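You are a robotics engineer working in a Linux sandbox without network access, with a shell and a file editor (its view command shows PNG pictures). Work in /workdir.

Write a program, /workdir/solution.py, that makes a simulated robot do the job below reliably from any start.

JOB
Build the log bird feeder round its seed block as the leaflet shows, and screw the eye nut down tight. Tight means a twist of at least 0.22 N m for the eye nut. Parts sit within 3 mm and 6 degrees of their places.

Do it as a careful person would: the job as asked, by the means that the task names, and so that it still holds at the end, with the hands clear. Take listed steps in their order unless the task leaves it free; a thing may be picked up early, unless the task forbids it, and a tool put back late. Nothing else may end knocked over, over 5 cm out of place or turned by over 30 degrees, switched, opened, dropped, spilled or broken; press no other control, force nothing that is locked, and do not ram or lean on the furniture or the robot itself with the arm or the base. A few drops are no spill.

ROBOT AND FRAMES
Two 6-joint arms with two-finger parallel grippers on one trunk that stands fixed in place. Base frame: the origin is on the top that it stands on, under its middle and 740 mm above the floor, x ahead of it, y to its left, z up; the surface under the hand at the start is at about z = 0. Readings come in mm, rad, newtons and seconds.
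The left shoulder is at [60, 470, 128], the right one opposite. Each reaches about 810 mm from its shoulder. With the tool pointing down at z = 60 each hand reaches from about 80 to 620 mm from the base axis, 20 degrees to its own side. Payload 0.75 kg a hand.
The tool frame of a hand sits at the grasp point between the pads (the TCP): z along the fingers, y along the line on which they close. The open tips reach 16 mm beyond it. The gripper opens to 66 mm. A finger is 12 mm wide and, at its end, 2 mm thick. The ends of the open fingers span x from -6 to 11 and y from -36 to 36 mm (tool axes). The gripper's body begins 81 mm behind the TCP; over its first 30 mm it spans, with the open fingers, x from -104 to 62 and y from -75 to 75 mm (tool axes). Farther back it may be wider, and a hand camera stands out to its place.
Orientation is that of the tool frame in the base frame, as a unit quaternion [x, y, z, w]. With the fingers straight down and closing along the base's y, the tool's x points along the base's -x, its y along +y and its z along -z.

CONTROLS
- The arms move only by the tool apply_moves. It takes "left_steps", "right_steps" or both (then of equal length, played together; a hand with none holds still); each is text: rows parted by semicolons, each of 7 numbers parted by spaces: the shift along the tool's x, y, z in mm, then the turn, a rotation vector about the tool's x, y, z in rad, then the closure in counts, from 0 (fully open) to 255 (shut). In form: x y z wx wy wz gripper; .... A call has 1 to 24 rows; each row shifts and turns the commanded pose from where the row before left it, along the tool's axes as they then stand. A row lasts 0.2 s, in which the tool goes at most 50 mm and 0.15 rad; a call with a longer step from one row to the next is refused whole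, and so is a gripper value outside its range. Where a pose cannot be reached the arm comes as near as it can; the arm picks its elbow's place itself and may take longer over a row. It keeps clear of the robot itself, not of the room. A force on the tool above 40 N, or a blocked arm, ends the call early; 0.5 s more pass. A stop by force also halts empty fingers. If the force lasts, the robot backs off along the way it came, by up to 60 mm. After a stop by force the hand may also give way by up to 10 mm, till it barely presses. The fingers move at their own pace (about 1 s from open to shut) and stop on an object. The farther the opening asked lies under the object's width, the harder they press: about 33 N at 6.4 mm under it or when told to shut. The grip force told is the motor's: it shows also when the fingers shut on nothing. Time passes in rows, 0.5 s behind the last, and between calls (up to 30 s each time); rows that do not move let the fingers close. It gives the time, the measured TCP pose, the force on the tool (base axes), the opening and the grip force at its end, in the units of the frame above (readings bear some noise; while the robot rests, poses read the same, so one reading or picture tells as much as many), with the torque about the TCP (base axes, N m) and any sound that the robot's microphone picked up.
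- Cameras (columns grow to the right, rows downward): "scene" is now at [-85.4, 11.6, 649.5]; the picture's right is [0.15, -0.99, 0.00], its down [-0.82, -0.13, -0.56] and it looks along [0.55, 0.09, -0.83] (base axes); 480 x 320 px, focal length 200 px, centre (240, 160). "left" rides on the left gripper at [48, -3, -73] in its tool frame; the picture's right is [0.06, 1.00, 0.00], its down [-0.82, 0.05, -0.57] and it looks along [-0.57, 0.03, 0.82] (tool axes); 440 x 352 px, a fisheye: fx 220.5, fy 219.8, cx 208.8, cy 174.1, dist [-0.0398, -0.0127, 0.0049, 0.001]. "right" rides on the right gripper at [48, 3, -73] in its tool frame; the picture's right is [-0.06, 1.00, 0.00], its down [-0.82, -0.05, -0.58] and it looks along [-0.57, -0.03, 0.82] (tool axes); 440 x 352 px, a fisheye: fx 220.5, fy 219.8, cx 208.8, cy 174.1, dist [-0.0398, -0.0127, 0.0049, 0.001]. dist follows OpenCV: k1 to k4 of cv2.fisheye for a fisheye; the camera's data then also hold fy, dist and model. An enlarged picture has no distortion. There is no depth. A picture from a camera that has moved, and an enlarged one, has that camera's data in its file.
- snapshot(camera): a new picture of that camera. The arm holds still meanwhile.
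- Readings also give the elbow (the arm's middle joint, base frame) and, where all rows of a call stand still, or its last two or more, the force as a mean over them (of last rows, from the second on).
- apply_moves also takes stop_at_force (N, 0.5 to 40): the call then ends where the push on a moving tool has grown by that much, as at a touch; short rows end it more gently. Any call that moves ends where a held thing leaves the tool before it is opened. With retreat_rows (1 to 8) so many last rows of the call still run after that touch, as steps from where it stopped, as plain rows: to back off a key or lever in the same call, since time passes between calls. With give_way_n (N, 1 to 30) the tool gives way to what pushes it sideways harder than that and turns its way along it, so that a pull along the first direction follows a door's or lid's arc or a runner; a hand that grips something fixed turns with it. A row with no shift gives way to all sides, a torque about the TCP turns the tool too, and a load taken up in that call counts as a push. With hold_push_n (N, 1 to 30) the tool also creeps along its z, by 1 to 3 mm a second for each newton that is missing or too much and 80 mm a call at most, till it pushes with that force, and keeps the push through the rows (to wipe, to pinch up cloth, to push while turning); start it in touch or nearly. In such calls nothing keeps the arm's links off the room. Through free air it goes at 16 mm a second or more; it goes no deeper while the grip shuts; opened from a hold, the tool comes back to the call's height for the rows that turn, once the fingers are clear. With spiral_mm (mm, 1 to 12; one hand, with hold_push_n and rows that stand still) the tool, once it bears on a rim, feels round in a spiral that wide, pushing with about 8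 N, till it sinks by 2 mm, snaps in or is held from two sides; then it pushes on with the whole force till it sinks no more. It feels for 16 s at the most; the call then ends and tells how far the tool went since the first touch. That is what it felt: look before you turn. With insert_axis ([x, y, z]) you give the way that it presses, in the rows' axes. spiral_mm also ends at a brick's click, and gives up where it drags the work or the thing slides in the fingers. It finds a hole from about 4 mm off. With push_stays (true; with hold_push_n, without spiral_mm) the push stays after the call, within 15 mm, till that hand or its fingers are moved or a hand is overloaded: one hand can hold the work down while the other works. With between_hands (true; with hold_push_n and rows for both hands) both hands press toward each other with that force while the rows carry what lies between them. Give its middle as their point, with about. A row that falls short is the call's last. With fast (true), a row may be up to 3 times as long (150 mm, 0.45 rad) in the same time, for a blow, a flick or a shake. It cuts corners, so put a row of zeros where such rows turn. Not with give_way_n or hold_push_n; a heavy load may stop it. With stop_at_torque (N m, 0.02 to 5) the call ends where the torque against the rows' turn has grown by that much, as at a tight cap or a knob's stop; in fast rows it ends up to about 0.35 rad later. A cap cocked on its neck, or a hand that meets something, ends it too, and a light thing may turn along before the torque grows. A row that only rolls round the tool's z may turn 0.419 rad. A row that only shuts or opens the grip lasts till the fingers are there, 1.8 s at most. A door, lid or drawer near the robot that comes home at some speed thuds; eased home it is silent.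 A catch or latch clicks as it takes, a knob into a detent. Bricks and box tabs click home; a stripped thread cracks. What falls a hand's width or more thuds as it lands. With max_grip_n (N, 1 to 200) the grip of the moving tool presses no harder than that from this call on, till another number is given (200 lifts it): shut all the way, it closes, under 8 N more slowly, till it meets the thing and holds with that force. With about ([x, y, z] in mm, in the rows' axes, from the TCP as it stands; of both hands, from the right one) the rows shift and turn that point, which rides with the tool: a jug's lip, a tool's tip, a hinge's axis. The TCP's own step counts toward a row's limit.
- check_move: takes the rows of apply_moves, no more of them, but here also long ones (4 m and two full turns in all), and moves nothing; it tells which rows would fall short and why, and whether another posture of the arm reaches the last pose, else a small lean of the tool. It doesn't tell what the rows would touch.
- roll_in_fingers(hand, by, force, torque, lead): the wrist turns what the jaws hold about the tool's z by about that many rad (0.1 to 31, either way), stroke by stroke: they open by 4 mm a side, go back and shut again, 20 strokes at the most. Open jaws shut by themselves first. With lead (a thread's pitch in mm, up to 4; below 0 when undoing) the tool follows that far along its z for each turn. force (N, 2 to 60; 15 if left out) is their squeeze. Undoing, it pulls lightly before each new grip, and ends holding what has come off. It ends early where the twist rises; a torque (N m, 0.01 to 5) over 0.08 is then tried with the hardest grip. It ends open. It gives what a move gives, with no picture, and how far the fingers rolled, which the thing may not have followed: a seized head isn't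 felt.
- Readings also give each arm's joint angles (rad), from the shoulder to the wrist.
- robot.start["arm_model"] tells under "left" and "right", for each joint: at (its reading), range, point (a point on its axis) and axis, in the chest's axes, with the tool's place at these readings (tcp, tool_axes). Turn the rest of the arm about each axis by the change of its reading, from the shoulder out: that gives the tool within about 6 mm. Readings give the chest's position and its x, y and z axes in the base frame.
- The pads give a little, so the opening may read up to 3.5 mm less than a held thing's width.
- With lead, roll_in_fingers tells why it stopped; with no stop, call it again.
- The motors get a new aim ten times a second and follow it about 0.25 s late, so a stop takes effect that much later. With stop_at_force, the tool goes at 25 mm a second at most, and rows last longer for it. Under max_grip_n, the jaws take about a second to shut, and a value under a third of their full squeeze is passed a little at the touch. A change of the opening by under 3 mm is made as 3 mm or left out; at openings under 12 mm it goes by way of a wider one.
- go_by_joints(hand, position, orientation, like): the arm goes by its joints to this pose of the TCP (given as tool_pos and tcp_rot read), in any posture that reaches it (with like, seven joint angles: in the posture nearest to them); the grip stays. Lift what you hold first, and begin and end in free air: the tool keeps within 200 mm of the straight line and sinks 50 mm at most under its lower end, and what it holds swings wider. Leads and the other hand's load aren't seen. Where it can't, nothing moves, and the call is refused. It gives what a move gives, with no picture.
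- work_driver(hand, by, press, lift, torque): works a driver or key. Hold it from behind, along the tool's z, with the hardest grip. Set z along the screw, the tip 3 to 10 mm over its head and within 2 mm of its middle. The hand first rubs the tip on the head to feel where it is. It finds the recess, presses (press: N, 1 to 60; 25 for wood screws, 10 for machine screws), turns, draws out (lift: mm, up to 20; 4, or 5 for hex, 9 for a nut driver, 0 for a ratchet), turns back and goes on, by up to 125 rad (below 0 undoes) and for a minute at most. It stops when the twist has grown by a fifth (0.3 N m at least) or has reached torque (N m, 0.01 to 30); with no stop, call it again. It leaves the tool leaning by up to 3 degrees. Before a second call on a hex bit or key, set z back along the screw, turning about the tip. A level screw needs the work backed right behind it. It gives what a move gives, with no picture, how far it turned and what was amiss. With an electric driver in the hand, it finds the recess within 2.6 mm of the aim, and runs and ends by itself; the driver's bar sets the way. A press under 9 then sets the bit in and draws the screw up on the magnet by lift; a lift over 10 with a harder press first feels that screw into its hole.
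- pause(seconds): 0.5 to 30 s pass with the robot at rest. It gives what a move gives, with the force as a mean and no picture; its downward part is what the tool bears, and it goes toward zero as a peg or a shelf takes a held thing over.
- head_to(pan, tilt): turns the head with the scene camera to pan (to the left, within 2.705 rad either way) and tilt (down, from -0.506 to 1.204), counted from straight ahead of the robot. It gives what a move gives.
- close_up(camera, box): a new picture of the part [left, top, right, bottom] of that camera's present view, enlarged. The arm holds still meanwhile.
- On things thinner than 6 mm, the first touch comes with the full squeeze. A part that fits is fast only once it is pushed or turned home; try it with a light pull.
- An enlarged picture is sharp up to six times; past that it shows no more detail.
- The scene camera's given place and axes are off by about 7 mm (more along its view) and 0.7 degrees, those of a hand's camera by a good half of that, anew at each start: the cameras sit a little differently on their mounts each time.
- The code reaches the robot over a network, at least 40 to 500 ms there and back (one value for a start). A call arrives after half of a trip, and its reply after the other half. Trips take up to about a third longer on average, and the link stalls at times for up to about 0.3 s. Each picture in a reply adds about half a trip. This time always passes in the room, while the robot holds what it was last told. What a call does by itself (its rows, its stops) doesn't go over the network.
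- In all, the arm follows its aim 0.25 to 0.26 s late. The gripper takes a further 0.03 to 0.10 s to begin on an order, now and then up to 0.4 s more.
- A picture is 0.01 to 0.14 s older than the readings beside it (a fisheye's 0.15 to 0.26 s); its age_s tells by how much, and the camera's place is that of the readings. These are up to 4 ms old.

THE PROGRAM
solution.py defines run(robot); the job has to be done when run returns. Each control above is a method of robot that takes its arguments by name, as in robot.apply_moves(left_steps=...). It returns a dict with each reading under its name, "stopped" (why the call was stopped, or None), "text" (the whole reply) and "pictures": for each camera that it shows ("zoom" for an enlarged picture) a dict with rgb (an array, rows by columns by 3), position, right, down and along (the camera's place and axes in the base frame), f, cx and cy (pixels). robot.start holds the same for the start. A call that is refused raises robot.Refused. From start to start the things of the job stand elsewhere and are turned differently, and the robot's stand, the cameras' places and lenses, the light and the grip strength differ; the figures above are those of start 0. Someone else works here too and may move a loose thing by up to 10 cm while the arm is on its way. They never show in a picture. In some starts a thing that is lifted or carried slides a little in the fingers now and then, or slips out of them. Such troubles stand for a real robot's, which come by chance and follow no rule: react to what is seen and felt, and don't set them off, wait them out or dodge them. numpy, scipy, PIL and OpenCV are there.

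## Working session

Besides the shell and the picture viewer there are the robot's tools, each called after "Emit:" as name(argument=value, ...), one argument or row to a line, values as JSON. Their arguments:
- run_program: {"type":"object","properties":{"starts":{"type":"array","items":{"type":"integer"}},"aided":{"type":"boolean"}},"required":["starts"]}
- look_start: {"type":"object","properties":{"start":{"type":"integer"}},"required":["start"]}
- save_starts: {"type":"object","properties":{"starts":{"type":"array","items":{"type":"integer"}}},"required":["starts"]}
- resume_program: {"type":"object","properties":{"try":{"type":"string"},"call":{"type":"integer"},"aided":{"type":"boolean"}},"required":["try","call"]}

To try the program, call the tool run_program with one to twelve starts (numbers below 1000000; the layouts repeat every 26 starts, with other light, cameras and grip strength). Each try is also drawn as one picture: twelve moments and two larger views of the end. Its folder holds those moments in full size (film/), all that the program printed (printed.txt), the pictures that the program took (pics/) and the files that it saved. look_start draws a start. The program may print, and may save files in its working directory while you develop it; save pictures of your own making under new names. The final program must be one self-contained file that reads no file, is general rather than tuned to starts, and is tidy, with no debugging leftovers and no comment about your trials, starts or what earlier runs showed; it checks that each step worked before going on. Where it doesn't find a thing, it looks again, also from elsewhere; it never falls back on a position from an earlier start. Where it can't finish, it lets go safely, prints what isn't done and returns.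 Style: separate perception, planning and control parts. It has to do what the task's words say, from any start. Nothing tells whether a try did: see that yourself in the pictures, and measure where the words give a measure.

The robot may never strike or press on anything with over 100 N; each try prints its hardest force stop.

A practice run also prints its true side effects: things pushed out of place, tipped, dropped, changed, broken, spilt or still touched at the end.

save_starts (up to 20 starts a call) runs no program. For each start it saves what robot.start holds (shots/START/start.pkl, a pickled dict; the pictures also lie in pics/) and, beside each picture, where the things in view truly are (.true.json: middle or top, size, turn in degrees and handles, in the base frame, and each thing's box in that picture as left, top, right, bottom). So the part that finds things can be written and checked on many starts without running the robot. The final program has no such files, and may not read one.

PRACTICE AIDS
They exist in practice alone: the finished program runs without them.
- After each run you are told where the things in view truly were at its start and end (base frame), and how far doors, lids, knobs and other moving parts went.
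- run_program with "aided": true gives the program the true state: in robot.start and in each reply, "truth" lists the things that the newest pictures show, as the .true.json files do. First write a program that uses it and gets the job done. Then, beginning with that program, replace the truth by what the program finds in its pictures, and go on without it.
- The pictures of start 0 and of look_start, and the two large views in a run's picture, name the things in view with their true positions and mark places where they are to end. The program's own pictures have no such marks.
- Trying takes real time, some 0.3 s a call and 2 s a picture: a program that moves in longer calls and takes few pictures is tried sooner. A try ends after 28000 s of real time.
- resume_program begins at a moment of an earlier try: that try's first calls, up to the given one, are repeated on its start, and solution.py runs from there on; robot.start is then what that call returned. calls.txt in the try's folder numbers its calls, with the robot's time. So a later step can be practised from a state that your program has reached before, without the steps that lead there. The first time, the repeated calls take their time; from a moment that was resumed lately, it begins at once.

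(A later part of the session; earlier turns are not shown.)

```bash
cd /workdir && cat src/g_planning.py
```

```text
# ======================================================================================
# Planning: free space, grasps and paths
# ======================================================================================

class Space:
    """The distance to the nearest obstacle, on a grid over the table."""

    CELL, FAR = 4.0, 68.0
    LOW, SIZE = np.array([40.0, -820.0, -8.0]), np.array([196, 411, 113])

    def __init__(self, bodies):
        heights = self.LOW[2] + self.CELL * np.arange(self.SIZE[2])
        self.grid = np.empty(self.SIZE, np.float32)
        self.grid[:] = np.minimum(heights, self.FAR)
        for body in bodies:
            if body.stamp is None or max(apart(body.pose, body.stamp[0])) > 0.3:
                body.stamp = body.pose, [self._patch(solid, body.pose) for solid in body.shape.solids]
            for cells, distances in body.stamp[1]:
                np.minimum(self.grid[cells], distances, out=self.grid[cells])

    def _patch(self, solid, where):
        corners = (carry(where, solid.corners) - self.LOW) / self.CELL
        first = np.clip(corners.min(axis=0) - self.FAR / self.CELL, 0, self.SIZE).astype(int)
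        last = np.clip(corners.max(axis=0) + self.FAR / self.CELL + 2, 0, self.SIZE).astype(int)
        cells = tuple(slice(a, b) for a, b in zip(first, last))
        x, y, z = (np.float32(low + self.CELL * index) for low, index in zip(self.LOW, np.ogrid[cells]))
        distances = np.full(last - first, -np.inf, np.float32)
        for a, b, c, d in np.float32(solid.planes @ inverse(where)):
            np.maximum(distances, (a * x + b * y) + (c * z + d), out=distances)
        return cells, distances

    def distance(self, points):
        index = ((points - self.LOW) / self.CELL).reshape(-1, 3)
        return map_coordinates(self.grid, index.T, order=1, mode='nearest').reshape(points.shape[:-1])


class Outline:
    """The gripper as dots, each with the margin that it has to keep."""

    def __init__(self):
        pieces = [(TIPS[side], 5.0, side) for side in TIPS] + [(ROOTS[side], 12.0, side) for side in ROOTS]
        rows = [(*dot, side, 0.3 * (spacing - 5))
                for shape, spacing, side in [*pieces, (PALM, 18.0, 0)] for dot in shape.dots(spacing)]
        rows = np.array(rows)
        self.closed, self.side = rows[:, :3], rows[:, 3]
        self.margins = rows[:, 4] + 0.04 * np.maximum(-self.closed[:, 2], 0)

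    def dots(self, openings):
        return self.closed + np.multiply.outer(np.multiply.outer(openings, self.side / 2), Y)


GRIPPER = Outline()
CAMERA_AXIS = unit((-0.57, 0.0, 0.82))


def gripper_bodies(hand, opening):
    """The fingertips, the fingers' roots and the palm of a hand."""
    fingers = [Body(shift(y=side * opening / 2), shapes[side], hand) for shapes in (TIPS, ROOTS) for side in (-1, 1)]
    return [*fingers, Body(np.eye(4), PALM, hand)]


def limb_bodies(link, posture):
    joints = (link.shoulder, *link.frames(posture)[:2])
    return [Body(pose(a, axes_from(b - a, np.cross(b - a, Z) + 1e-3)), LIMB) for a, b in zip(joints, joints[1:])]


def clearance(link, postures, openings, space, load=None):
    """How far the arm, and the dots of what it holds, keep from obstacles in each posture."""
    elbow, wrist, tools, _ = link.frames(postures)
    forearm = wrist[:, None] + np.linspace(0, 1, 9)[:, None] * (elbow - wrist)[:, None]
    gaps = [space.distance(carry(tools, GRIPPER.dots(openings))) - GRIPPER.margins,
            2 * (space.distance(forearm) - 45)]
    if load is not None:
        gaps.append(space.distance(carry(tools, load)))
    return np.hstack(gaps).min(axis=1)


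def limits(link):
    """The range of each joint that moves keep to; the wrist stays bent, clear of its dead point."""
    low, high = link.low + 0.06, link.high - 0.06
    low[4], high[4] = 0.2, 1.85
    return low, high


def strain(link, tools):
    """The postures for these tool poses, and a cost for nearness to their limits (inf: beyond)."""
    postures, stretch = link.postures(tools)
    low, high = limits(link)
    room = np.minimum(postures - low, high - postures).min(axis=-1)
    cost = np.maximum(stretch - 565, 0) ** 2 / 500 + np.maximum(0.25 - room, 0) ** 2 * 40
    return postures, np.where((stretch < 600) & (room > 0), cost, np.inf)


def jumps(postures):
    """Whether a joint leaps between postures for poses that are near each other, as it does at the end of its range."""
    return np.abs(np.diff(postures, axis=0)).max(axis=(0, -1), initial=0) > 1.2


def crowding(gap):
    """A cost for passing so near to something."""
    return np.where(gap > 1, np.maximum(7 - np.minimum(gap, 7), 0) ** 2 / 8, np.inf)


def blindness(tools):
    """A cost for a hand camera that looks past the table."""
    return np.maximum(np.arccos(np.clip(-tools[..., 2, :3] @ CAMERA_AXIS, -1, 1)) / DEG - 50, 0) ** 2 / 900


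def stance_costs(link, stations, openings, space):
    """The cost of having the tool at all of several stations (stations x choices x 4 x 4)."""
    postures, cost = strain(link, stations)
    cost = cost.max(axis=0)
    cost[jumps(postures)] = np.inf
    openings = np.broadcast_to(openings, cost.shape)
    gap = np.full(len(cost), np.inf)
    for at_station in postures:
        live = np.flatnonzero(np.isfinite(cost) & (gap > 1))
        for chunk in np.array_split(live, len(live) // 500 + 1):
            gap[chunk] = np.minimum(gap[chunk], clearance(link, at_station[chunk], openings[chunk], space))
    return cost + crowding(gap)


class Path:
    """Finds postures between which straight moves of the joints keep a safe distance from things."""

    WEIGHTS = np.array([3, 3, 2, 0.7, 1, 0.3])
    SAFE = 20.0

    def __init__(self, link, start, goal, opening, space, load=None):
        self.link, self.ends, self.setting = link, np.array([start, goal]), (opening, space, load)
        self.end_gaps, self.end_places = clearance(link, self.ends, *self.setting), link.tool(self.ends)[:, :3, 3]
        low, high = limits(link)
        self.low, self.high = np.minimum(low, self.ends.min(axis=0)), np.maximum(high, self.ends.max(axis=0))
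        self.longest = max(603, *link.postures(link.tool(self.ends))[1] + 0.1)

    def advance(self, a, b):
        """The last safe posture on the way from a to b. Near its ends the path may be as close as they are."""
        postures = np.linspace(a, b, int(np.abs((b - a) * self.WEIGHTS).max() / 0.05) + 2)
        away = np.linalg.norm(self.link.tool(postures)[:, None, :3, 3] - self.end_places, axis=2)
        least = (self.end_gaps - 1 + 0.2 * np.maximum(away - 25, 0)).min(axis=1)
        safe = clearance(self.link, postures, *self.setting) >= np.minimum(least, self.SAFE)
        safe &= np.all((postures >= self.low - 1e-6) & (postures <= self.high + 1e-6), axis=1)
        safe &= self.link.postures(self.link.tool(postures))[1] < self.longest
        return b if safe.all() else postures[max(np.argmin(safe) - 2, 0)]

    def free(self, *corners):
        return all(self.advance(a, b) is b for a, b in zip(corners, corners[1:]))

    def find(self):
        start, goal = self.ends
        retreats = ((0, 0), (30, 0), (70, 0), (130, 0), (30, 40), (110, 50))
        stops = [[self.link.postures(shift(z=up) @ self.link.tool(end) @ shift(z=-back))[0] for up, back in retreats]
                 for end in self.ends]
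        stops = [[stop for stop in near_end if self.free(end, stop)] for end, near_end in zip(self.ends, stops)]
        ways = [[start, a, b, goal] for a, b in itertools.product(*stops)]
        for way in sorted(ways, key=lambda way: np.linalg.norm(np.diff(way, axis=0) * self.WEIGHTS, axis=1).sum()):
            if self.free(*way):
                return way
        way = self._explore()
        return way and self._shorten(way)

    def _explore(self):
        """Grow a tree of ways from each end toward random postures, till the two meet."""
        random = np.random.default_rng(0)
        trees = [[[end]] for end in self.ends]
        span = np.array([0.25, 0.5, 0.5, 0.7, 0.6, 0.7])

        def grow(tree, target):
            way = min(tree, key=lambda way: np.linalg.norm((way[-1] - target) * self.WEIGHTS))
            tree.append([*way, self.advance(way[-1], target)])
            return tree[-1]

        for k in range(1500):
            middle = self.ends[0] + random.uniform(-0.1, 1.1) * (self.ends[1] - self.ends[0])
            one = grow(trees[k % 2], np.clip(middle + span * random.normal(size=6) * 0.6, self.low, self.high))
            other = grow(trees[1 - k % 2], one[-1])
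            if other[-1] is one[-1]:
                return (one + other[::-1])[::1 - 2 * (k % 2)]
        return None

    def _shorten(self, way):
        for backward in (False, True):
            way = [a + share * (b - a) for a, b in zip(way, way[1:]) for share in (0, 0.33, 0.67)] + [way[-1]]
            way, kept = way[::-1], [0]
            while kept[-1] < len(way) - 1:
                farther = (k for k in range(len(way) - 1, kept[-1] + 1, -1) if self.free(way[kept[-1]], way[k]))
                kept.append(next(farther, kept[-1] + 1))
            way = [way[k] for k in kept]
        return way


# ======================================================================================
# Planning: how each part gets to its seat
# ======================================================================================

BACK_OFF = 40.0  # mm from which a hand comes in to a part
FIRST_TURN = 45  # degrees by which the nut has to be turned before it is let go
Grip = collections.namedtuple('Grip', 'cost arm part tool width')


def cheapest(grips):
    return min((grip for grip in grips if np.isfinite(grip.cost)), key=lambda grip: grip.cost, default=None)


def entry_height(kind, seat):
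    """How high over its seat a part with a hole is when that meets the tip of the rod."""
    return ROD_TOP - seat[2, 3] - kind.mouth


def best_turns(link, places, motions, tools, openings, space, further=()):
    """For each grasp, the least cost of moving a part so in one of these places, and that place.

    The further motions are not needed, but it is better if the arm can make them too.
    """
    at = (places[:, None] @ tools).reshape(-1, 4, 4)
    stations = [motion @ at for motion in motions]
    stations = np.array([*stations, stations[-1] @ shift(z=-BACK_OFF)])
    cost = stance_costs(link, stations, np.tile(np.minimum(openings, FULL_OPENING), len(places)), space) + blindness(at)
    cost = (cost + sum(np.minimum(strain(link, motion @ at)[1], 0.7) for motion in further)).reshape(len(places), -1)
    return cost.min(axis=0), places[cost.argmin(axis=0)]


def among_best(costs, count):
    """Indices of so many of the finite costs: the least ones, with some variety."""
    order = np.argsort(costs + np.random.default_rng(0).uniform(0, 3, len(costs)))[:count]
    return order[np.isfinite(costs[order])]


class Planner:
    """Chooses the part, the arms and the grips for one seat. A grip's tool pose is in the part's frame.

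    With each retry the grasps' costs are shaken more, so that other ways get their turn.
    """

    HAND_OVER = 4.0

    def __init__(self, arms, obstacles, kind, seat, retry=0):
        self.arms, self.obstacles, self.space, self.kind, self.seat = arms, obstacles, Space(obstacles), kind, seat
        self.random = np.random.default_rng(retry)
        self.costs = kind.costs + self.random.uniform(0, min(retry, 4), len(kind.costs))
        self.seatings = {arm: self.seating(arm, kind.tools, kind.widths) for arm in arms}
        self.hardness = min((cost + kind.costs).min() for cost, _ in self.seatings.values())

    def seating(self, arm, tools, widths):
        """For each grasp, the cost of seating the part with it, and the part's pose there."""
        kind, seat = self.kind, self.seat
        rise = 25.0 if kind.mouth is None else entry_height(kind, seat) + 15
        motions = [shift(z=height) for height in np.linspace(rise, kind.drop, int(rise / 45) + 2)]
        turns = [seat @ turn(Z, -FIRST_TURN * share) @ inverse(seat) for share in (0.5, 1, 1.4, 1.8) if kind is NUT]
        return best_turns(arm.link, seat @ kind.seated, motions + turns[:2], tools, np.add(widths, 7), self.space, turns[2:])

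    def held_seating(self, arm):
        """The cost of seating what an arm holds, and the part's pose there."""
        costs, places = self.seating(arm, inverse(arm.held.local)[None], [arm.width])
        return costs[0], places[0]

    def _takings(self, arm, part, grasps):
        kind = self.kind
        cost, places = best_turns(arm.link, part.pose @ kind.alike, [shift(z=25), np.eye(4)],
                                  kind.tools[grasps], kind.widths[grasps] + 12, self.space)
        return cost + self.costs[grasps], inverse(part.pose) @ places

    def taking(self, parts):
        """The grip on one of these parts that leads to the seat most easily, or None."""
        kind, options = self.kind, []
        for arm in self.arms:
            later = self.seatings[arm][0]
            grasps = among_best(later + self.costs, 250)
            for part in parts if len(grasps) else ():
                cost, turns = self._takings(arm, part, grasps)
                k = np.argmin(cost + later[grasps])
                options.append(Grip(cost[k] + later[grasps[k]], arm, part, turns[k] @ kind.tools[grasps[k]], kind.widths[grasps[k]]))
        for arm in self.arms:
            if min((grip.cost for grip in options), default=np.inf) > self.HAND_OVER + self.hardness + 1.5:
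                options += self._taking_to_hand_over(arm, parts)
        return cheapest(options)

    def lifting(self, parts):
        """The easiest grip on one of these parts, wherever it may lead; or None."""
        kind, options = self.kind, []
        grasps = among_best(self.costs, 600)
        for arm, part in itertools.product(self.arms, parts):
            cost, turns = self._takings(arm, part, grasps)
            k = np.argmin(cost)
            options.append(Grip(cost[k], arm, part, turns[k] @ kind.tools[grasps[k]], kind.widths[grasps[k]]))
        return cheapest(options)

    def _taking_to_hand_over(self, giver, parts):
        kind = self.kind
        grasps = among_best(self.costs, 300)
        part, cost, turns = min(((part, *self._takings(giver, part, grasps)) for part in parts), key=lambda row: row[1].min())
        few = among_best(cost, 100)
        meeting = self.meeting(giver, kind.tools[grasps[few]], kind.widths[grasps[few]], cost[few]) if len(few) else None
        if meeting is None:
            return []
        k = few[meeting[0]]
        return [Grip(meeting[2].cost, giver, part, turns[k] @ kind.tools[grasps[k]], kind.widths[grasps[k]])]

    def meeting(self, giver, tools, widths, costs):
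        """How one of the giver's grips is best handed on: its index, the part's pose and the taker's grip."""
        kind, taker = self.kind, self.arms[giver is self.arms[0]]
        later = np.tile(self.seatings[taker][0] + self.costs, len(kind.alike))
        few = among_best(later, 320)
        if not len(few):
            return None
        others, other_widths = (kind.alike[:, None] @ kind.tools).reshape(-1, 4, 4)[few], kind.widths[few % len(kind.tools)]
        places = self._meeting_places()
        mine, theirs = self._holding_costs(giver, places, tools), self._holding_costs(taker, places, others)
        total = np.array([(column[:, None] + theirs).min(axis=0) for column in mine.T])
        total += costs[:, None] + later[few] + self._hand_gaps(tools, widths.max() + 8, others, other_widths + 10)
        for i, j in zip(*np.unravel_index(np.argsort(total, axis=None)[:600:12], total.shape)):
            for place in places[np.argsort(mine[:, i] + theirs[:, j])[:8]] if np.isfinite(total[i, j]) else ():
                if self._can_meet(giver, place @ tools[i], widths[i] + 8, taker, place @ others[j], other_widths[j] + 10):
                    return i, place, Grip(total[i, j] + self.HAND_OVER, taker, None, others[j], other_widths[j])
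        return None

    def _meeting_places(self):
        """Random poses for the part in free air between the arms."""
        places = np.tile(np.eye(4), (6000, 1, 1))
        places[:, :3, :3] = Rotation.from_quat(self.random.normal(size=(len(places), 4))).as_matrix()
        places[:, :3, 3] = self.random.uniform((330, -170, 130), (500, 170, 380), (len(places), 3))
        return places[self.space.distance(carry(places, self.kind.dots[::3])).min(axis=1) > 45][:2000]

    def _holding_costs(self, arm, places, tools):
        """The cost of each grasp (columns) in each place (rows); low places are better than high ones."""
        at = places[:, None] @ tools
        palm = self.space.distance(carry(at, [(0, 0, -150)]))[..., 0]
        return strain(arm.link, at)[1] + np.where(palm > 50, places[:, None, 2, 3] / 500, np.inf) + blindness(at) / 5

    @staticmethod
    def _hand_gaps(tools, opening, others, other_openings):
        """For each pair of grasps, a cost for the nearness of the two grippers."""
        bench = shift(440, 0, 330)
        space = Space(gripper_bodies(Body(bench), opening))
        dots = carry(others, GRIPPER.dots(other_openings)[:, ::3])
        return np.array([crowding((space.distance(carry(bench @ inverse(tool), dots)) - GRIPPER.margins[::3]).min(axis=1) / 1.5 - 2)
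                         for tool in tools])

    def _can_meet(self, *hands):
        """Whether each of two hands can come to its pose, and leave it, while the other is at its own."""
        for (arm, tool, opening), (other, *there) in itertools.permutations((hands[:3], hands[3:])):
            space = Space(self.obstacles + other.bodies_at(*there))
            stations = np.array([[tool @ shift(z=-back)] for back in (0, 20, BACK_OFF)])
            if stance_costs(arm.link, stations, opening, space)[0] > 8:
                return False
        return True


def tool_at(position, lean=0.0, toward=0.0):
    """A tool pose that points down, leaning by so many degrees toward a heading."""
    return shift(*position) @ turn(Z, toward) @ turn(Y, 180 - lean)


def near(kind):
    """The distance from which a hand's camera sees such a part well."""
    return 110.0 + 0.4 * kind.size


def plan_view(arms, place, distance, space, blockers, random, slant=30.0, across=(0, 0, 0)):
    """An arm, and a pose of its hand from which the camera sees a place past the fingers; or None.

    The line of sight is to be about so many degrees off the vertical, and perhaps across a direction.
    """
    turns = np.array([tool_at((0, 0, 0), lean, toward) @ turn(Z, flip)
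                      for lean in range(0, 76, 15) for toward in range(0, 360, 20) for flip in (0, 180)])
    options = []
    for arm, farther in itertools.product(arms, (1.0, 1.3, 1.7)):
        camera, tools = arm.camera.local, turns.copy()
        gaze = unit(camera[:3, 2] - 0.3 * camera[:3, 1]) * distance * farther
        tools[:, :3, 3] = place - turns[:, :3, :3] @ (camera[:3, 3] + gaze)
        back = turns[:, :3, :3] @ -gaze
        postures, cost = strain(arm.link, tools)
        cost += ((np.arccos(unit(back)[:, 2]) / DEG - slant) / 20) ** 2 + 6 * (farther - 1) + random.uniform(0, 1, len(cost))
        cost += 8 * (first_hit(blockers, place, back)[0] < 1) + 4 * (unit(back) @ across) ** 2
        cost += crowding(clearance(arm.link, postures, FULL_OPENING, space) / 3.5 - 6)
        options.append((cost.min(), arm, tools[np.argmin(cost)]))
    cost, arm, tool = min(options, key=lambda option: option[0])
    return (arm, tool) if np.isfinite(cost) else None


def search_places(world, kind):
    """Places from which to search the whole table, those first that are near where such a part was."""
    start = world.last_seen.get(kind, (world.loose(kind) or world.of(PARTS_TRAY) or [world.floor])[0].position)
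    places = [np.array([x, y, 20.0]) for x in (400, 600) for y in range(-500, 501, 200)]
    return [np.array([*start[:2], 20.0])] + sorted(places, key=lambda place: np.linalg.norm(place - start))


def elbow_room(part):
    """The room round a part that a hand may need to take it."""
    return Body(pose(part.middle * (1, 1, 0)), Shape([Solid(extrude(circle(130, 12), 2, 0, 25), ANY)], step=100.0))


def hanging_poses(arm):
    """Poses of what an arm holds, with the fingers pointing down and all just clear of the ground."""
    tools = np.array([tool_at((0, 0, 0), lean) @ turn(Z, flip) for lean in (0, 20, 40) for flip in (0, 180)])
    lowest = carry(tools, np.vstack([arm.load(), GRIPPER.dots(arm.width)]))[..., 2].min(axis=1)
    return np.array([shift(z=4 - low) @ tool @ arm.held.local for tool, low in zip(tools, lowest)])


def resting_places(arm, rests, table, obstacles, random):
    """Poses in which an arm can lay what it holds in one of these ways on a level top with room round it, the easiest first."""
    kind, space, count = arm.held.kind, Space(obstacles), 4000
    places = random.choice(rests, count)
    places[:, :3] = about(2, random.uniform(0, 2 * np.pi, count)) @ places[:, :3]
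    places[:, :2, 3] += random.uniform((340, -560), (660, 560), (count, 2))
    feet = carry(places, block(kind.shape.low - 8, kind.shape.high + 8)) * (1, 1, 0)
    reach = first_hit([table, *obstacles], 1e5 * Z, feet.reshape(-1, 3) - 1e5 * Z)[0].reshape(count, -1)
    ground = np.where(np.isfinite(reach), np.maximum(1 - reach, 0) * 1e5, 1e3)
    places[:, 2, 3] += ground[:, 0]
    places = places[(np.ptp(ground, axis=1) < 1) & (ground[:, 0] < 15)]
    places = places[space.distance(carry(places, kind.dots[::2]) + 16 * Z).min(axis=1) > 14]
    tools = shift(z=kind.drop) @ places @ inverse(arm.held.local)
    stations = np.array([shift(z=25) @ tools, tools, tools @ shift(z=-BACK_OFF)])
    cost = stance_costs(arm.link, stations, min(arm.width + 10, FULL_OPENING), space)
    cost += np.linalg.norm(places[:, :3, 3] - arm.held.position, axis=1) / 150
    return places[among_best(cost, 8)]


def rail_spots(world):
    """Poses on the rails of the tray and of the rack, with x along the rail."""
    on_tray = [shift(TRAY_RAIL_X + side * NOTCH_AT, TRAY_RAIL_Y + along, RAIL_TOP) @ turn(Z, 90)
               for side in (-1, 1) for along in (-20, 0, 20)]
    on_rack = [shift(along, row + side * NOTCH_AT, RAIL_TOP)
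               for row in (-RACK_ROW, RACK_ROW) for side in (-1, 1) for along in (-70, 0, 70)]
    spots = [part.pose @ spot @ half for part in world.of(PARTS_TRAY, RACK)
             for spot in (on_rack if part.kind is RACK else on_tray) for half in spins(2)]
    return np.array(spots)


def plan_perch(arms, collar, spots, space):
    """The pinch that takes the collar to one of these spots, and its pose there; or None."""
    tools, options = collar_pinches(), []
    openings, motions = np.full(len(tools), 38.0), [shift(z=20), np.eye(4)]
    for arm in arms:
        cost, places = best_turns(arm.link, collar.pose @ COLLAR.alike, motions, tools, openings, space)
        for spot in spots:
            total = cost + best_turns(arm.link, spot[None], motions, tools, openings, space)[0] + apart(spot, collar.pose)[0] / 100
            k = np.argmin(total)
            spin = inverse(collar.pose) @ places[k]
            options.append((Grip(total[k], arm, collar, spin @ tools[k], 27.0), spot @ inverse(spin)))
    return min((option for option in options if np.isfinite(option[0].cost)), key=lambda option: option[0].cost, default=None)


def turning_costs(link, arcs, opening, space):
    """The cost of each pose on some arcs (steps x arcs x 4 x 4). The joints are to move evenly, and the arm to stay bent."""
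    at = arcs.reshape(-1, 4, 4)
    cost = stance_costs(link, np.array([at, at @ shift(z=-BACK_OFF)]), opening, space).reshape(len(arcs), -1)
    postures, stretch = link.postures(arcs)
    rate = np.abs(np.diff(postures, axis=0, prepend=postures[:1])).max(axis=2)
    cost += blindness(arcs) / 4 + np.maximum(stretch - 578, 0) ** 2 / 70 + np.maximum(rate / 0.15 - 1, 0) ** 2
    return np.where(rate < 0.7, cost, np.inf)


def plan_stroke(arms, nut, space):
    """A grip on the faces of the nut's ring, and the degrees by which to turn it clockwise; or None.

    It begins the easiest chain of strokes for the next half turn. The fingers may close a little ahead of the ring.
    """
    tools = np.array([half @ grasp((0, 0, RING_Z), pitch, flip, 12)
                      for half in spins(2) for pitch in range(45, 76, 5) for flip in (0, 180)])
    angles = np.arange(0, 301, 6)
    arcs = np.array([nut.pose @ turn(Z, -angle) for angle in angles])[:, None] @ tools
    costs = np.hstack([turning_costs(arm.link, arcs, 22.0, space) for arm in arms])
    onward = 20.0 * (angles < 180) - angles / 30
    for now in np.flatnonzero(angles < 180)[::-1]:
        strokes = np.full((4, *costs.shape), np.inf)
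        for ahead, stroke in enumerate(strokes):
            stroke[now + ahead + 2:] = np.maximum.accumulate(costs[now + ahead:])[2:] + ahead ** 2 + 3
        strokes += onward[:, None]
        onward[now] = min(onward[now], strokes.min())
    first, last, k = np.unravel_index(np.argmin(strokes), strokes.shape)
    grip = Grip(strokes.min(), arms[k // len(tools)], nut, turn(Z, -angles[first]) @ tools[k % len(tools)], 7.0)
    return cheapest([grip]) and (grip, angles[last] - angles[first])
```

```bash
cd /workdir && cat src/i_looks.py
```

```text
# ======================================================================================
# Perception: looking through the robot's cameras
# ======================================================================================

class Eyes:
    """Takes pictures, and brings the world and the hands into line with them."""

    BARS = (0.72, 0.66, 0.6, 0.52)

    def __init__(self, rig, world):
        self.rig, self.world = rig, world
        self.head = self.wide = None

    def _picture(self, camera, box=None):
        if box is None:
            return self.rig.call('snapshot', camera=camera)['pictures'][camera]
        return self.rig.call('close_up', camera=camera, box=[int(edge) for edge in box])['pictures']['zoom']

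    def _close_view(self, name, whole, centre, radius):
        """An enlarged view of a ball of space, from the camera that took the whole view."""
        middle = whole.project(centre)
        half = max(radius * whole.focal[0] / np.linalg.norm(centre - whole.position), 27)
        half = np.minimum(np.array([1.5 if name == 'scene' else 1, 1]) * int(min(half, 130)), whole.size // 2)
        middle = np.clip(middle, half, whole.size - half).round()
        return View(self._picture(name, [*(middle - half), *(middle + half)]), whole.parent)

    def _panorama(self):
        """Six enlarged pictures of the table, joined into one view."""
        tile = np.array([3, 2]) * min(int(self.wide.focal[0] / 5), 53)
        top = self.wide.project(np.array([760.0, 0, 70]))[1]
        corner = np.clip([self.wide.size[0] / 2 - 1.5 * tile[0], top], 0, self.wide.size - tile * (3, 2)).astype(int)
        rows = [[self._picture('scene', [*(corner + tile * (i, j)), *(corner + tile * (i + 1, j + 1))])
                 for i in range(3)] for j in range(2)]
        joined = np.vstack([np.hstack([picture['rgb'] for picture in row]) for row in rows])
        return View(dict(rows[0][0], rgb=joined), self.head)

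    def _robot_in(self, view):
        """The bodies of the robot that may show in a view."""
        own = [arm.palm for arm in self.rig.arms if view.rides_on(arm.hand)]
        return [body for body in self.rig.bodies() if body not in own]

    def blockers(self, view):
        """All that may hide something from a view."""
        return [self.world.table, *self.world.parts, *self._robot_in(view)]

    def calibrate_hand(self, arm):
        """Find where the hand's camera sits, from the fingertips at several openings."""
        arm.camera.balance(self._picture(arm.side))
        sights = []
        for opening in (25.0, 45.0, FULL_OPENING):
            arm.spread(opening)
            view = View(self._picture(arm.side, (100, 80, 320, 300)), arm.camera)
            sights.append((view, arm.tips, arm.roots))
        Fit(sights, {arm.camera: information(4.0, 0.4)}).run((16, 12, 8, 5, 3, 2, 1, 1))

    def first_survey(self):
        """Find all things from the head; turn it and start anew while one of the fixtures is missing."""
        for pan, tilt in ((0.0, 0.9), (0.1, 0.82), (-0.1, 0.96)):
            self.rig.call('head_to', pan=pan, tilt=tilt)
            self._survey_anew()
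            if not any(self.world.lacks(kind) for kind in FIXTURES):
                return
        if self.world.lacks(FLOOR):
            raise Trouble('the feeder floor is not in sight')

    def _survey_anew(self):
        """Set up the head camera by the things that stand on the table, and find the parts."""
        world, picture = self.world, self._picture('scene')
        self.head = Camera(given_pose(picture))
        self.head.balance(picture)
        self.wide = View(picture, self.head)
        view = self._panorama()
        world.table, world.parts = find_table(self.wide), []
        if not world.discover(view, (RACK, FLOOR), self.rig.bodies(), (0.7, 0.6, 0.5)):
            return
        ahead = self.head.pose[:3, 2]
        along = shift(*(ahead * np.mean([part.position[2] for part in world.parts]) / -ahead[2]))
        for body in (self.head, *world.parts):
            body.pose = along @ body.pose
        self._settle(view, world.parts, [], information(12.0, 0.7))
        world.table = find_table(self.wide)
        world.room = surroundings(world.table)
        for leaflet in world.discover(self.wide, (LEAFLET,), self.rig.bodies(), (0.75, 0.6, 0.4)):
            lower(leaflet, self.head.position, [])
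        world.discover(view, KINDS[1:], self.rig.bodies(), self.BARS)
        for tray in world.of(PARTS_TRAY):
            if sum(carry(inverse(tray.pose), gable.position)[1] for gable in world.of(GABLE) if gable.pose[2, 2] > 0.9) > 0:
                tray.pose = tray.pose @ turn(Z, 180)
        self._settle(view, world.of(*KINDS[1:]), world.of(FLOOR, RACK, PARTS_TRAY), information(5.0, 0.5))
        for part in world.of(LOG, GABLE, ROOF):
            part.sure = part.pose[2, 2] > 0.9 and part.position[2] > RAIL_TOP + 5

    def _settle(self, view, parts, grounds, head_belief=None):
        """Put these parts down on the grounds, and fit them (and perhaps the head camera) to a view."""
        for part in sorted(parts, key=lambda part: part.kind not in FIXTURES):
            lower(part, view.position, grounds)
        free = {part: rest_belief(part.kind) for part in parts}
        if head_belief is not None:
            free[self.head] = head_belief
        return Fit([(view, parts, self.blockers(view))], free).run((4.0, 2.0, 1.5))

    def _discover(self, view, kinds, bars):
        """Add and return the lacking parts of these kinds that a view shows, and still shows once they are put down."""
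        world = self.world
        grounds = [part for part in world.parts if part.sure and part.kind is not LEAFLET]
        found = world.discover(view, kinds, self._robot_in(view), bars)
        fit = found and self._settle(view, found, grounds)
        false = [part for part in found if weighed(fit.support(part)) < part.kind.bar - 0.1 or not on_table(world.table, part)]
        world.parts = [part for part in world.parts if part not in false]
        return [part for part in found if part not in false]

    def survey(self):
        """From the head: follow the feeder if it has moved, forget what has gone and find what is lacking."""
        world, view = self.world, self._panorama()
        parts, feeder = world.loose(), world.feeder()
        free = {part: rest_belief(part.kind, 0.05, 3.0, 3.0) for part in (*parts, world.floor)}
        free[self.head] = information(2.5, 0.2)
        fit = Fit([(view, [*parts, *feeder, *world.of(RACK, PARTS_TRAY)], self.blockers(view))], free).run((4.0, 2.0, 1.5))
        gone = [part for part in parts if fit.support(part)[0] < part.kind.bar and fit.support(part)[1] > 0.8 * part.kind.size]
        share = fit.support(*feeder)[0]
        fit.undo([part for part in parts if apart(part.local, fit.belief[part])[0] < 5])
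        for part in gone:
            world.forget(part)
        if share < 0.55:
            self._follow_feeder(view, share)
        self._discover(view, [kind for kind in KINDS if kind not in FIXTURES], self.BARS)
        world.stale = False

    def _follow_feeder(self, view, share):
        """Seek the feeder round its last place; take the new place if more of its outline shows there."""
        feeder, blockers = self.world.feeder(), self.blockers(view)
        floor, before = feeder[0], feeder[0].pose
        floor.pose = best_slide(view, feeder, blockers, before, 112.0, 90.0)[0]
        fit = Fit([(view, feeder, blockers)], {floor: rest_belief(FLOOR)}).run((6.0, 3.0, 1.5))
        if fit.support(*feeder)[0] < share + 0.05:
            floor.pose = before

    def explore(self, arm, kind, place):
        """From the hand: find parts of a kind round a place, anew unless one is clearly as it was thought to be."""
        for part in self.world.loose(kind):
            if not part.sure and np.linalg.norm(part.middle - place) < 30:
                if kind is NUT:
                    self.world.forget(part)
                elif self._confirm(arm, part, 0.68):
                    return
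        self.look(arm)
        for part in self._discover(View(self._picture(arm.side), arm.camera), [kind], self.BARS[-1:] * 2):
            if np.linalg.norm(part.middle - place) < 50 + kind.size / 4:
                self._confirm(arm, part, kind.bar + 0.05)

    def _confirm(self, arm, part, bar):
        """Look closely at a part. It becomes sure if such a share of its outline shows, and is forgotten if not."""
        part.sure = self.look(arm, part, close=(part.middle, 0.6 * part.kind.size + 15), variants=part.mix_ups) > bar
        if not part.sure:
            self.world.forget(part)
        return part.sure

    def judge(self, arm, part):
        """Look at a part of the feeder, which becomes sure if it sits right; return its share and its pose on the floor."""
        seat, kind = part.local, part.kind
        variants = [turn(Z, angle) for angle in range(20, 180, 20)] if kind is NUT else ()
        share = self.look(arm, part, close=(part.middle, 45.0) if kind in (COLLAR, NUT) else None, variants=variants)
        found, error = part.local, offset(part.local, seat)
        if kind is NUT:
            part.sure = share > 0.45
        else:
            part.sure = (share > 0.45 and np.linalg.norm(error[:2]) < 2.7 and abs(error[2]) < 2.5 + kind.drop
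                         and np.linalg.norm(error[3:]) < 5 * DEG)
            part.local = seat
        return share, found

    def _sight(self, view):
        """The parts that lie in a view, with all that may hide them."""
        parts = [part for part in self.world.parts if part.kind is not LEAFLET
                 and view.shows(view.project(carry(part.pose, part.kind.dots))).any()]
        return view, parts, self.blockers(view)

    def _belief(self, part):
        """How firmly a part that is being worked on is taken to be where it was."""
        if part.parent is None:
            return rest_belief(part.kind, slip=4.0, swing=4.0)
        if part.parent is not self.world.floor:
            return information((1.5, 0.5, 1.5), (1.5, 3.0, 1.5), part.parent.pose)
        return information((0.3, 0.3, 1.0), (0.2, 0.2, 10.0)) if part.kind is NUT else information(2.0, 3.0)

    def look(self, arm, target=None, close=None, helper=None, head=None, variants=()):
        """Fit the hand, what it holds, the feeder and the target to new pictures; tell what share of the target shows.

        close and head are balls (centre, radius) to enlarge in the hand's and the head's camera; helper
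        is the other arm, whose camera then looks too; variants are other turns that the target may have.
        With the floor as the target, the roof and the collar are fitted anew in their play round the rod.
        """
        world, arms = self.world, [arm, helper] if helper else [arm]
        wholes = [View(self._picture(each.side), each.camera) for each in arms]
        closes = [self._close_view(each.side, whole, *close) for each, whole in zip(arms, wholes) if close]
        sights = [self._sight(view) for view in wholes + closes]
        from_head = [self._sight(self._close_view('scene', self.wide, *head))] if head else []
        seen = list(dict.fromkeys(part for _, parts, _ in sights + from_head for part in parts))
        worked = [part for part in seen if part is target or any(part is each.held for each in self.rig.arms)]
        others = [part for part in world.loose() if part in seen and part is not target]
        free = {each.hand: np.linalg.inv(each.drift.doubt(each.joints)) for each in arms}
        free.update({part: information(2.0, 2.0) for part in others})
        free[world.floor] = information((2.0, 2.0, 0.1), (0.1, 0.1, 0.7))
        free.update({part: self._belief(part) for part in worked})
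        if target is world.floor:
            free.update({part: information(1.5, 2.0) for part in world.feeder() if part.kind in (ROOF, COLLAR)})
        if head:
            free[self.head] = information(2.5, 0.2)
        for each, whole in zip(arms, wholes):
            self._swing_hand(each, whole, seen)
        fit = Fit(sights + from_head, free).run((8.0, 4.0, 2.0, 1.2))
        supports, (share, length) = {part: fit.support(part) for part in seen}, fit.support(*seen)
        fit.undo(others + [self.head] * bool(head))
        if share < 0.38 and length > 200:
            fit.undo(free)
            raise Trouble(f'the {arm.side} camera does not show things where they should be')
        for each in arms:
            each.drift.learn(each.joints, each.hand.pose, fit.covariance_of(each.hand))
        for part in others:
            if part.sure and supports[part][0] < 0.25 and supports[part][1] > 200:
                part.sure, world.stale = False, True
        for part in worked:
            if part.kind not in FIXTURES:
                supports[part] = self._reconsider(sights, part, supports[part], variants if part is target else ())
        if arm.held in seen and supports[arm.held][0] < arm.held.kind.bar / 1.5 and supports[arm.held][1] > 200:
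            raise Trouble(f'the {arm.held.kind.name} has shifted in the fingers')
        return weighed(supports.get(target, (0.0, 0.0)), 250.0 if close else 100.0)

    def _swing_hand(self, arm, view, seen):
        """Where the hand's lean is in much doubt, find it roughly by the colours."""
        doubt = np.sqrt(np.diag(arm.drift.doubt(arm.joints))[3:].sum()) / DEG
        resting = [part for part in seen if not part.rides_on(arm.hand)]
        if doubt > 1.5 and resting:
            wrist = carry(arm.hand.pose, -150 * Z)
            swing_into_place([view], arm.hand, wrist, resting, self.blockers(view), min(2.5 * doubt, 7.0))

    def _reconsider(self, sights, part, support, variants):
        """Try a fitted part also where it may have slid or been pushed to, and in other turns; return its support."""
        starts = [part.pose] + [part.pose @ variant for variant in variants]
        held = part.parent not in (None, self.world.floor)
        frame = part.parent.pose @ turn(X, 90) if held else pose(part.middle)
        if part.kind is NUT and held and support[0] < 0.68:
            slips = [shift(x, y) @ turn(Z, angle) for x, y, angle in itertools.product((0, -4, 4), (0, -4, 4), (0, -12, 12))]
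            return best_fit(sights, part, frame @ slips @ inverse(frame) @ part.pose, self._belief(part), (12.0, 6.0, 3.0, 1.2))
        if part.kind is not NUT and (part.parent is not self.world.floor or part.kind.mouth is None):
            view, _, blockers = sights[0]
            reach, degrees = (15.0, 12.0) if support[0] > 0.5 else (24.0, 48.0)
            elsewhere, gain = best_slide(view, [part], blockers, frame, reach, degrees)
            starts += [elsewhere] if gain > 0.05 else []
        return best_fit(sights, part, starts, self._belief(part)) if len(starts) > 1 else support
```

```bash
cd /workdir && cat src/h_control.py
```

```text
# ======================================================================================
# Control: the arms
# ======================================================================================

SHUT = 255


class Trouble(Exception):
    """A step has not worked out."""


class Refusal(Trouble):
    """The robot has refused a call, and has not moved."""


class Slip(Trouble):
    """The held part has left the fingers of an arm."""

    def __init__(self, arm):
        super().__init__(f'a part has slipped from the {arm.side} hand')
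        self.arm = arm


class Drift:
    """Where the hand truly is for given joint readings, as learnt from looks.

    The state is an offset for each joint, a shift and a turn of the arm's foot, and a twist
    of the hand that holds only near the posture of the last look.
    """

    NEAR = np.diag([1.5] * 3 + [0.006] * 3) ** 2

    def __init__(self, plain):
        self.plain, self.link = plain, copy.copy(plain)
        self.state, self.last = np.zeros(18), np.zeros(6)
        self.covariance = np.diag([0.03] * 6 + [7.0] * 3 + [0.012] * 3 + [0.0] * 6) ** 2
        self.covariance[12:, 12:] = self.NEAR

    def _kept(self, joints):
        return np.exp(-np.linalg.norm((joints - self.last) * (2, 2, 2, 1, 1, 0.5)) ** 2)

    def hand(self, joints):
        return nudge(self.link.tool(joints), self._kept(joints) * self.state[12:])

    def posture(self, hand):
        near = self._kept(self.link.postures(hand)[0]) * self.state[12:]
        return self.link.postures(nudge(hand, -near))[0]

    def _foresee(self, joints):
        """The hand's twist for each of the state's numbers, and the state's covariance, in this posture."""
        foot = np.eye(6)
        foot[:3, 3:] = np.cross(np.eye(3), self.link.tool(joints)[:3, 3] - self.link.shoulder).T
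        keep = np.concatenate([np.ones(12), np.full(6, min(self._kept(joints), 0.95))])
        covariance = self.covariance * np.outer(keep, keep)
        covariance[12:, 12:] += (1 - keep[-1] ** 2) * self.NEAR
        return np.hstack([self.link.jacobian(joints), foot, np.eye(6)]), covariance

    def doubt(self, joints):
        """The covariance of the hand's pose."""
        basis, covariance = self._foresee(joints)
        return basis @ covariance @ basis.T

    def learn(self, joints, hand, doubt):
        """Take in a look that has put the hand at this pose, and has left this doubt."""
        basis, covariance = self._foresee(joints)
        before = basis @ covariance @ basis.T
        gain = covariance @ basis.T @ np.linalg.inv(before)
        error = offset(hand, self.hand(joints))
        self.state[12:] *= self._kept(joints)
        self.state += gain @ error
        self.covariance, self.last = covariance - gain @ (before - doubt) @ gain.T, joints
        self.link.zero = self.state[:6].copy()
        self.link.shoulder, self.link.lean = self.plain.shoulder + self.state[6:9], rotation(self.state[9:12])
        self.state[12:] = offset(hand, self.link.tool(joints))


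class Play:
    """How far each joint's command must lead it: by its sag, and by its friction in the way that it goes."""

    SCATTER = np.array([1.6, 2.2, 2.8, 3.3, 3.0, 3.3]) / 1000
    LEAST_MOVE = np.array([0.9, 0.9, 1.0, 2.4, 1.8, 3.5]) / 1000

    def __init__(self):
        self.state = np.array([[0, -12, -2, 0, -3, 0], [2.5, 14, 6, 2.5, 2.5, 3]]).T / 1000
        self.covariance = np.array([np.diag([0.012, 0.4 * friction]) ** 2 for friction in self.state[:, 1]])
        self.way = np.zeros(6)

    @property
    def sag(self):
        return self.state[:, 0]

    def loosen(self, change):
        """Allow for a change of the load that the joints bear."""
        self.covariance[:, 0, 0] += (change * np.array([0.15, 1, 1, 0.8, 0.6, 0.4])) ** 2

    def commands(self, start, postures):
        """Commands for these postures. A joint that need not move is left in the middle of its play."""
        self.way, commands = np.zeros(6), []
        for posture in postures:
            moves = np.abs(posture - start) > self.LEAST_MOVE
            self.way, start = np.where(moves, np.sign(posture - start), self.way), np.where(moves, posture, start)
            commands.append(start + self.sag + self.way * self.state[:, 1])
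        return np.array(commands)

    def learn(self, start, goal, end):
        """Take in where the joints have come to rest after a move through free air."""
        self.loosen(0.0007 + 0.012 * min(np.abs(goal - start).max(), 1.0))
        error = goal - end + 0.002 * self.way * (np.abs(end - start) < 0.0005)
        for k in np.flatnonzero((self.way != 0) | (np.abs(error) > 0.005)):
            basis = np.array([1, self.way[k] or -np.sign(error[k])])
            spread = self.covariance[k] @ basis
            gain = spread / (basis @ spread + self.SCATTER[k] ** 2)
            self.state[k] += gain * (error[k] + (self.way[k] - basis[1]) * self.state[k, 1])
            self.covariance[k] += np.diag([0, 0.0002 ** 2]) - np.outer(gain, spread)


class TwistGauge:
    """Tells the twist on a turned nut from the joints' friction, which shows in the same reading.

    The friction is what was read on earlier strokes, with the hand at about the same heading.
    """

    def __init__(self):
        self.headings, self.readings = [], []

    def twist(self, hand, torque):
        now = heading(hand[:3, 2])
        near = [reading for at, reading in zip(self.headings, self.readings) if abs(wrapped(at - now)) < 15]
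        self.headings.append(now)
        self.readings.append(torque[2])
        return torque[2] - (np.median(near) if len(near) > 2 else 0.4)


class Arm:
    """One arm: the bodies that stand for it, and its moves. Poses are true ones, not readings."""

    def __init__(self, rig, side):
        self.rig, self.side = rig, side
        start = rig.robot.start
        self.plain = Linkage(start['arm_model'][side], start['chest position'])
        self.drift = Drift(self.plain)
        self.link = self.drift.link
        self.hand = Body(np.eye(4))
        self.held, self.width, self.closure = None, 0.0, 0
        self.play = Play()
        self.read(start)
        self.aim, self.aim_known, self.weight = self.plain.tool(self.joints), False, 0.0
        reading = pose(start[side + '_tool_pos'], Rotation.from_quat(start[side + '_tcp_rot']).as_matrix())
        self.camera = Camera(inverse(reading) @ given_pose(start['pictures'][side]), self.hand)

    def read(self, reply):
        self.joints = np.array(reply[self.side + '_joint angles'])[Linkage.REAL]
        self.opening, self.torque = reply[self.side + '_opening'], reply.get(self.side + '_torque')
        self.hand.pose = self.drift.hand(self.joints)
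        self.bodies = gripper_bodies(self.hand, self.opening) + limb_bodies(self.link, self.joints)
        self.tips, self.roots, self.palm = self.bodies[:2], self.bodies[2:4], self.bodies[4]

    def load(self):
        """The dots of what the hand holds, in its own frame; or None."""
        return self.held and carry(self.held.local, self.held.kind.dots)

    def bodies_at(self, hand, opening):
        return gripper_bodies(Body(hand), opening) + limb_bodies(self.link, self.drift.posture(hand))

    def _rows(self, aims):
        """Rows that take the commanded pose through these poses, split where a step is too long."""
        rows = []
        for aim in aims:
            distance, angle = apart(aim, self.aim)
            count = int(max(distance / 48, angle / 8.3)) + 1
            start, twist = self.aim, offset(aim, self.aim)
            for k in range(1, count + 1):
                target = nudge(start, twist * k / count)
                step, self.aim = inverse(self.aim) @ target, target
                rows.append(' '.join(f'{value:.5f}' for value in [*step[:3, 3], *rotvec(step)]) + f' {self.closure}')
        return rows

    def send(self, aims, **options):
        """Play the rows for these commanded poses."""
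        rows = self._rows(aims)
        for first in range(0, len(rows), 24):
            self._heed(self.rig.call('apply_moves', **{self.side + '_steps': ';'.join(rows[first:first + 24])}, **options))

    def lose_aim(self):
        self.aim, self.aim_known, self.weight = self.plain.tool(self.joints + self.play.sag), False, 0.0

    def renew_aim(self, aim=None):
        """In free air, make the commanded pose known again: where the hand is, or at a new aim."""
        aim = self.plain.tool(self.joints + self.play.sag) if aim is None else aim
        like = np.zeros(7)
        like[Linkage.REAL] = self.plain.postures(aim)[0]
        reply = self.rig.call('go_by_joints', hand=self.side, position=aim[:3, 3].tolist(),
                              orientation=Rotation.from_matrix(aim[:3, :3]).as_quat().tolist(), like=like.tolist())
        self.aim, self.aim_known = aim, True
        self._heed(reply)

    def _heed(self, reply):
        """Raise the trouble, if any, that the reply to a move tells of."""
        stopped = reply['stopped'] or ''
        if stopped:
            self.lose_aim()
        if self.held and ('left the tool' in stopped or self.opening < self.width - 5.5):
            raise Slip(self)
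        if stopped:
            raise Trouble(f'the {self.side} arm was stopped: {stopped}')

    def _paced(self, postures, pace):
        """Postures for the rows of a move along these, at up to pace mm a row, gentle at both ends."""
        places = carry(self.plain.tool(postures), [(0, 0, 0), (0, 0, -200), (150, 0, 0)])
        steps = np.maximum(np.linalg.norm(np.diff(places, axis=0), axis=2).max(axis=1),
                           200 * np.abs(np.diff(postures, axis=0)).max(axis=1))
        along = np.concatenate([[0], np.cumsum(steps + 1e-6)])
        count = int(along[-1] / pace + min(along[-1] / 8, 2.5)) + 1
        speeds = np.minimum(np.minimum(np.arange(count), np.arange(count)[::-1]) + 1, 3)
        at = along[-1] * np.cumsum(speeds) / speeds.sum()
        return np.column_stack([np.interp(at, along, column) for column in postures.T])

    def follow(self, postures, pace=30.0, free=True):
        """Move through these postures. In free air, learn from where the joints come to rest."""
        start, goal = self.joints, postures[-1]
        aims = shift(z=-self.weight) @ self.plain.tool(self.play.commands(start, self._paced(np.vstack([start, postures]), pace)))
        self.send([*aims, aims[-1]])
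        if free and np.abs(goal - self.joints).max() > 0.07:
            self.lose_aim()
            raise Trouble(f'the {self.side} arm has fallen short')
        if free:
            self.play.learn(start, goal, self.joints)

    def trace(self, poses, pace=15.0, free=True):
        """Move the hand through these poses."""
        postures = np.array([self.drift.posture(p) for p in poses])
        if jumps([self.joints, *postures]):
            raise Trouble(f'the {self.side} wrist is at the end of its range')
        self.follow(postures, pace, free)

    def glide(self, goal, pace=15.0, within=None, free=True):
        """Move the hand straight to a pose, and then correct it till it is within so many mm."""
        self.trace(line(self.hand.pose, goal)[1:], pace, free)
        if within:
            self.settle(goal, within)

    def settle(self, goal, within, marks=((0, 0, 0), (0, 0, -40), (0, 40, 0))):
        """Correct the hand till some points of it are within so many mm across, and twice that in height."""
        for attempt in range(10):
            error = (carry(goal, marks) - carry(self.hand.pose, marks)) * (1, 1, 0.5)
            if np.linalg.norm(error, axis=1).max() < within * (1 + attempt / 10):
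                return
            self.trace([goal])

    def travel(self, goal, space, pace=None):
        """Take the hand to a pose by a free path."""
        if not self.aim_known:
            with contextlib.suppress(Refusal):
                self.renew_aim()
        corners = Path(self.link, self.joints, self.drift.posture(goal), self.opening, space, self.load()).find()
        if corners is None:
            raise Trouble(f'no free path for the {self.side} arm')
        self.follow(np.vstack([np.linspace(a, b, 20)[1:] for a, b in zip(corners, corners[1:])]), pace or (25.0 if self.held else 35.0))

    def dip(self, depth):
        """Lower the hand by the shoulder alone. The other joints are held by their friction, and so add no scatter."""
        step = np.eye(6)[1] * depth / -self.link.jacobian(self.joints)[2, 1]
        self.follow((self.joints + step)[None], pace=3.0, free=False)

    def bear_down(self, weight):
        """Aim so many mm below the hand's way from now on: each mm presses with about 0.4 N."""
        change, self.weight = weight - self.weight, weight
        if change:
            self.send([shift(z=-change * share) @ self.aim for share in (0.5, 1.0)])

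    def spread(self, opening):
        """Set the fingers so far apart."""
        self.closure = int(round(SHUT * (1 - np.clip(opening / FULL_OPENING, 0, 1))))
        self.send([self.aim] * 2)

    def let_go(self, room):
        """Open the fingers so much wider than the held part, and return that part."""
        part, self.held = self.held, None
        self.spread(self.width + room)
        return part

    def squeeze(self, force):
        self.closure = SHUT
        self.send([self.aim] * 3, max_grip_n=force)


class Rig:
    """The robot with its two arms, whose bodies follow every reply."""

    def __init__(self, robot):
        self.robot = robot
        self.arms = [Arm(self, 'left'), Arm(self, 'right')]

    def call(self, control, **arguments):
        try:
            reply = getattr(self.robot, control)(**arguments)
        except self.robot.Refused as refusal:
            raise Refusal(f'{control} was refused: {refusal}') from refusal
        for arm in self.arms:
            if arm.side + '_joint angles' in reply:
                arm.read(reply)
        return reply

    def other(self, arm):
        return self.arms[arm is self.arms[0]]

    def bodies(self):
        return [body for arm in self.arms for body in arm.bodies]
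```

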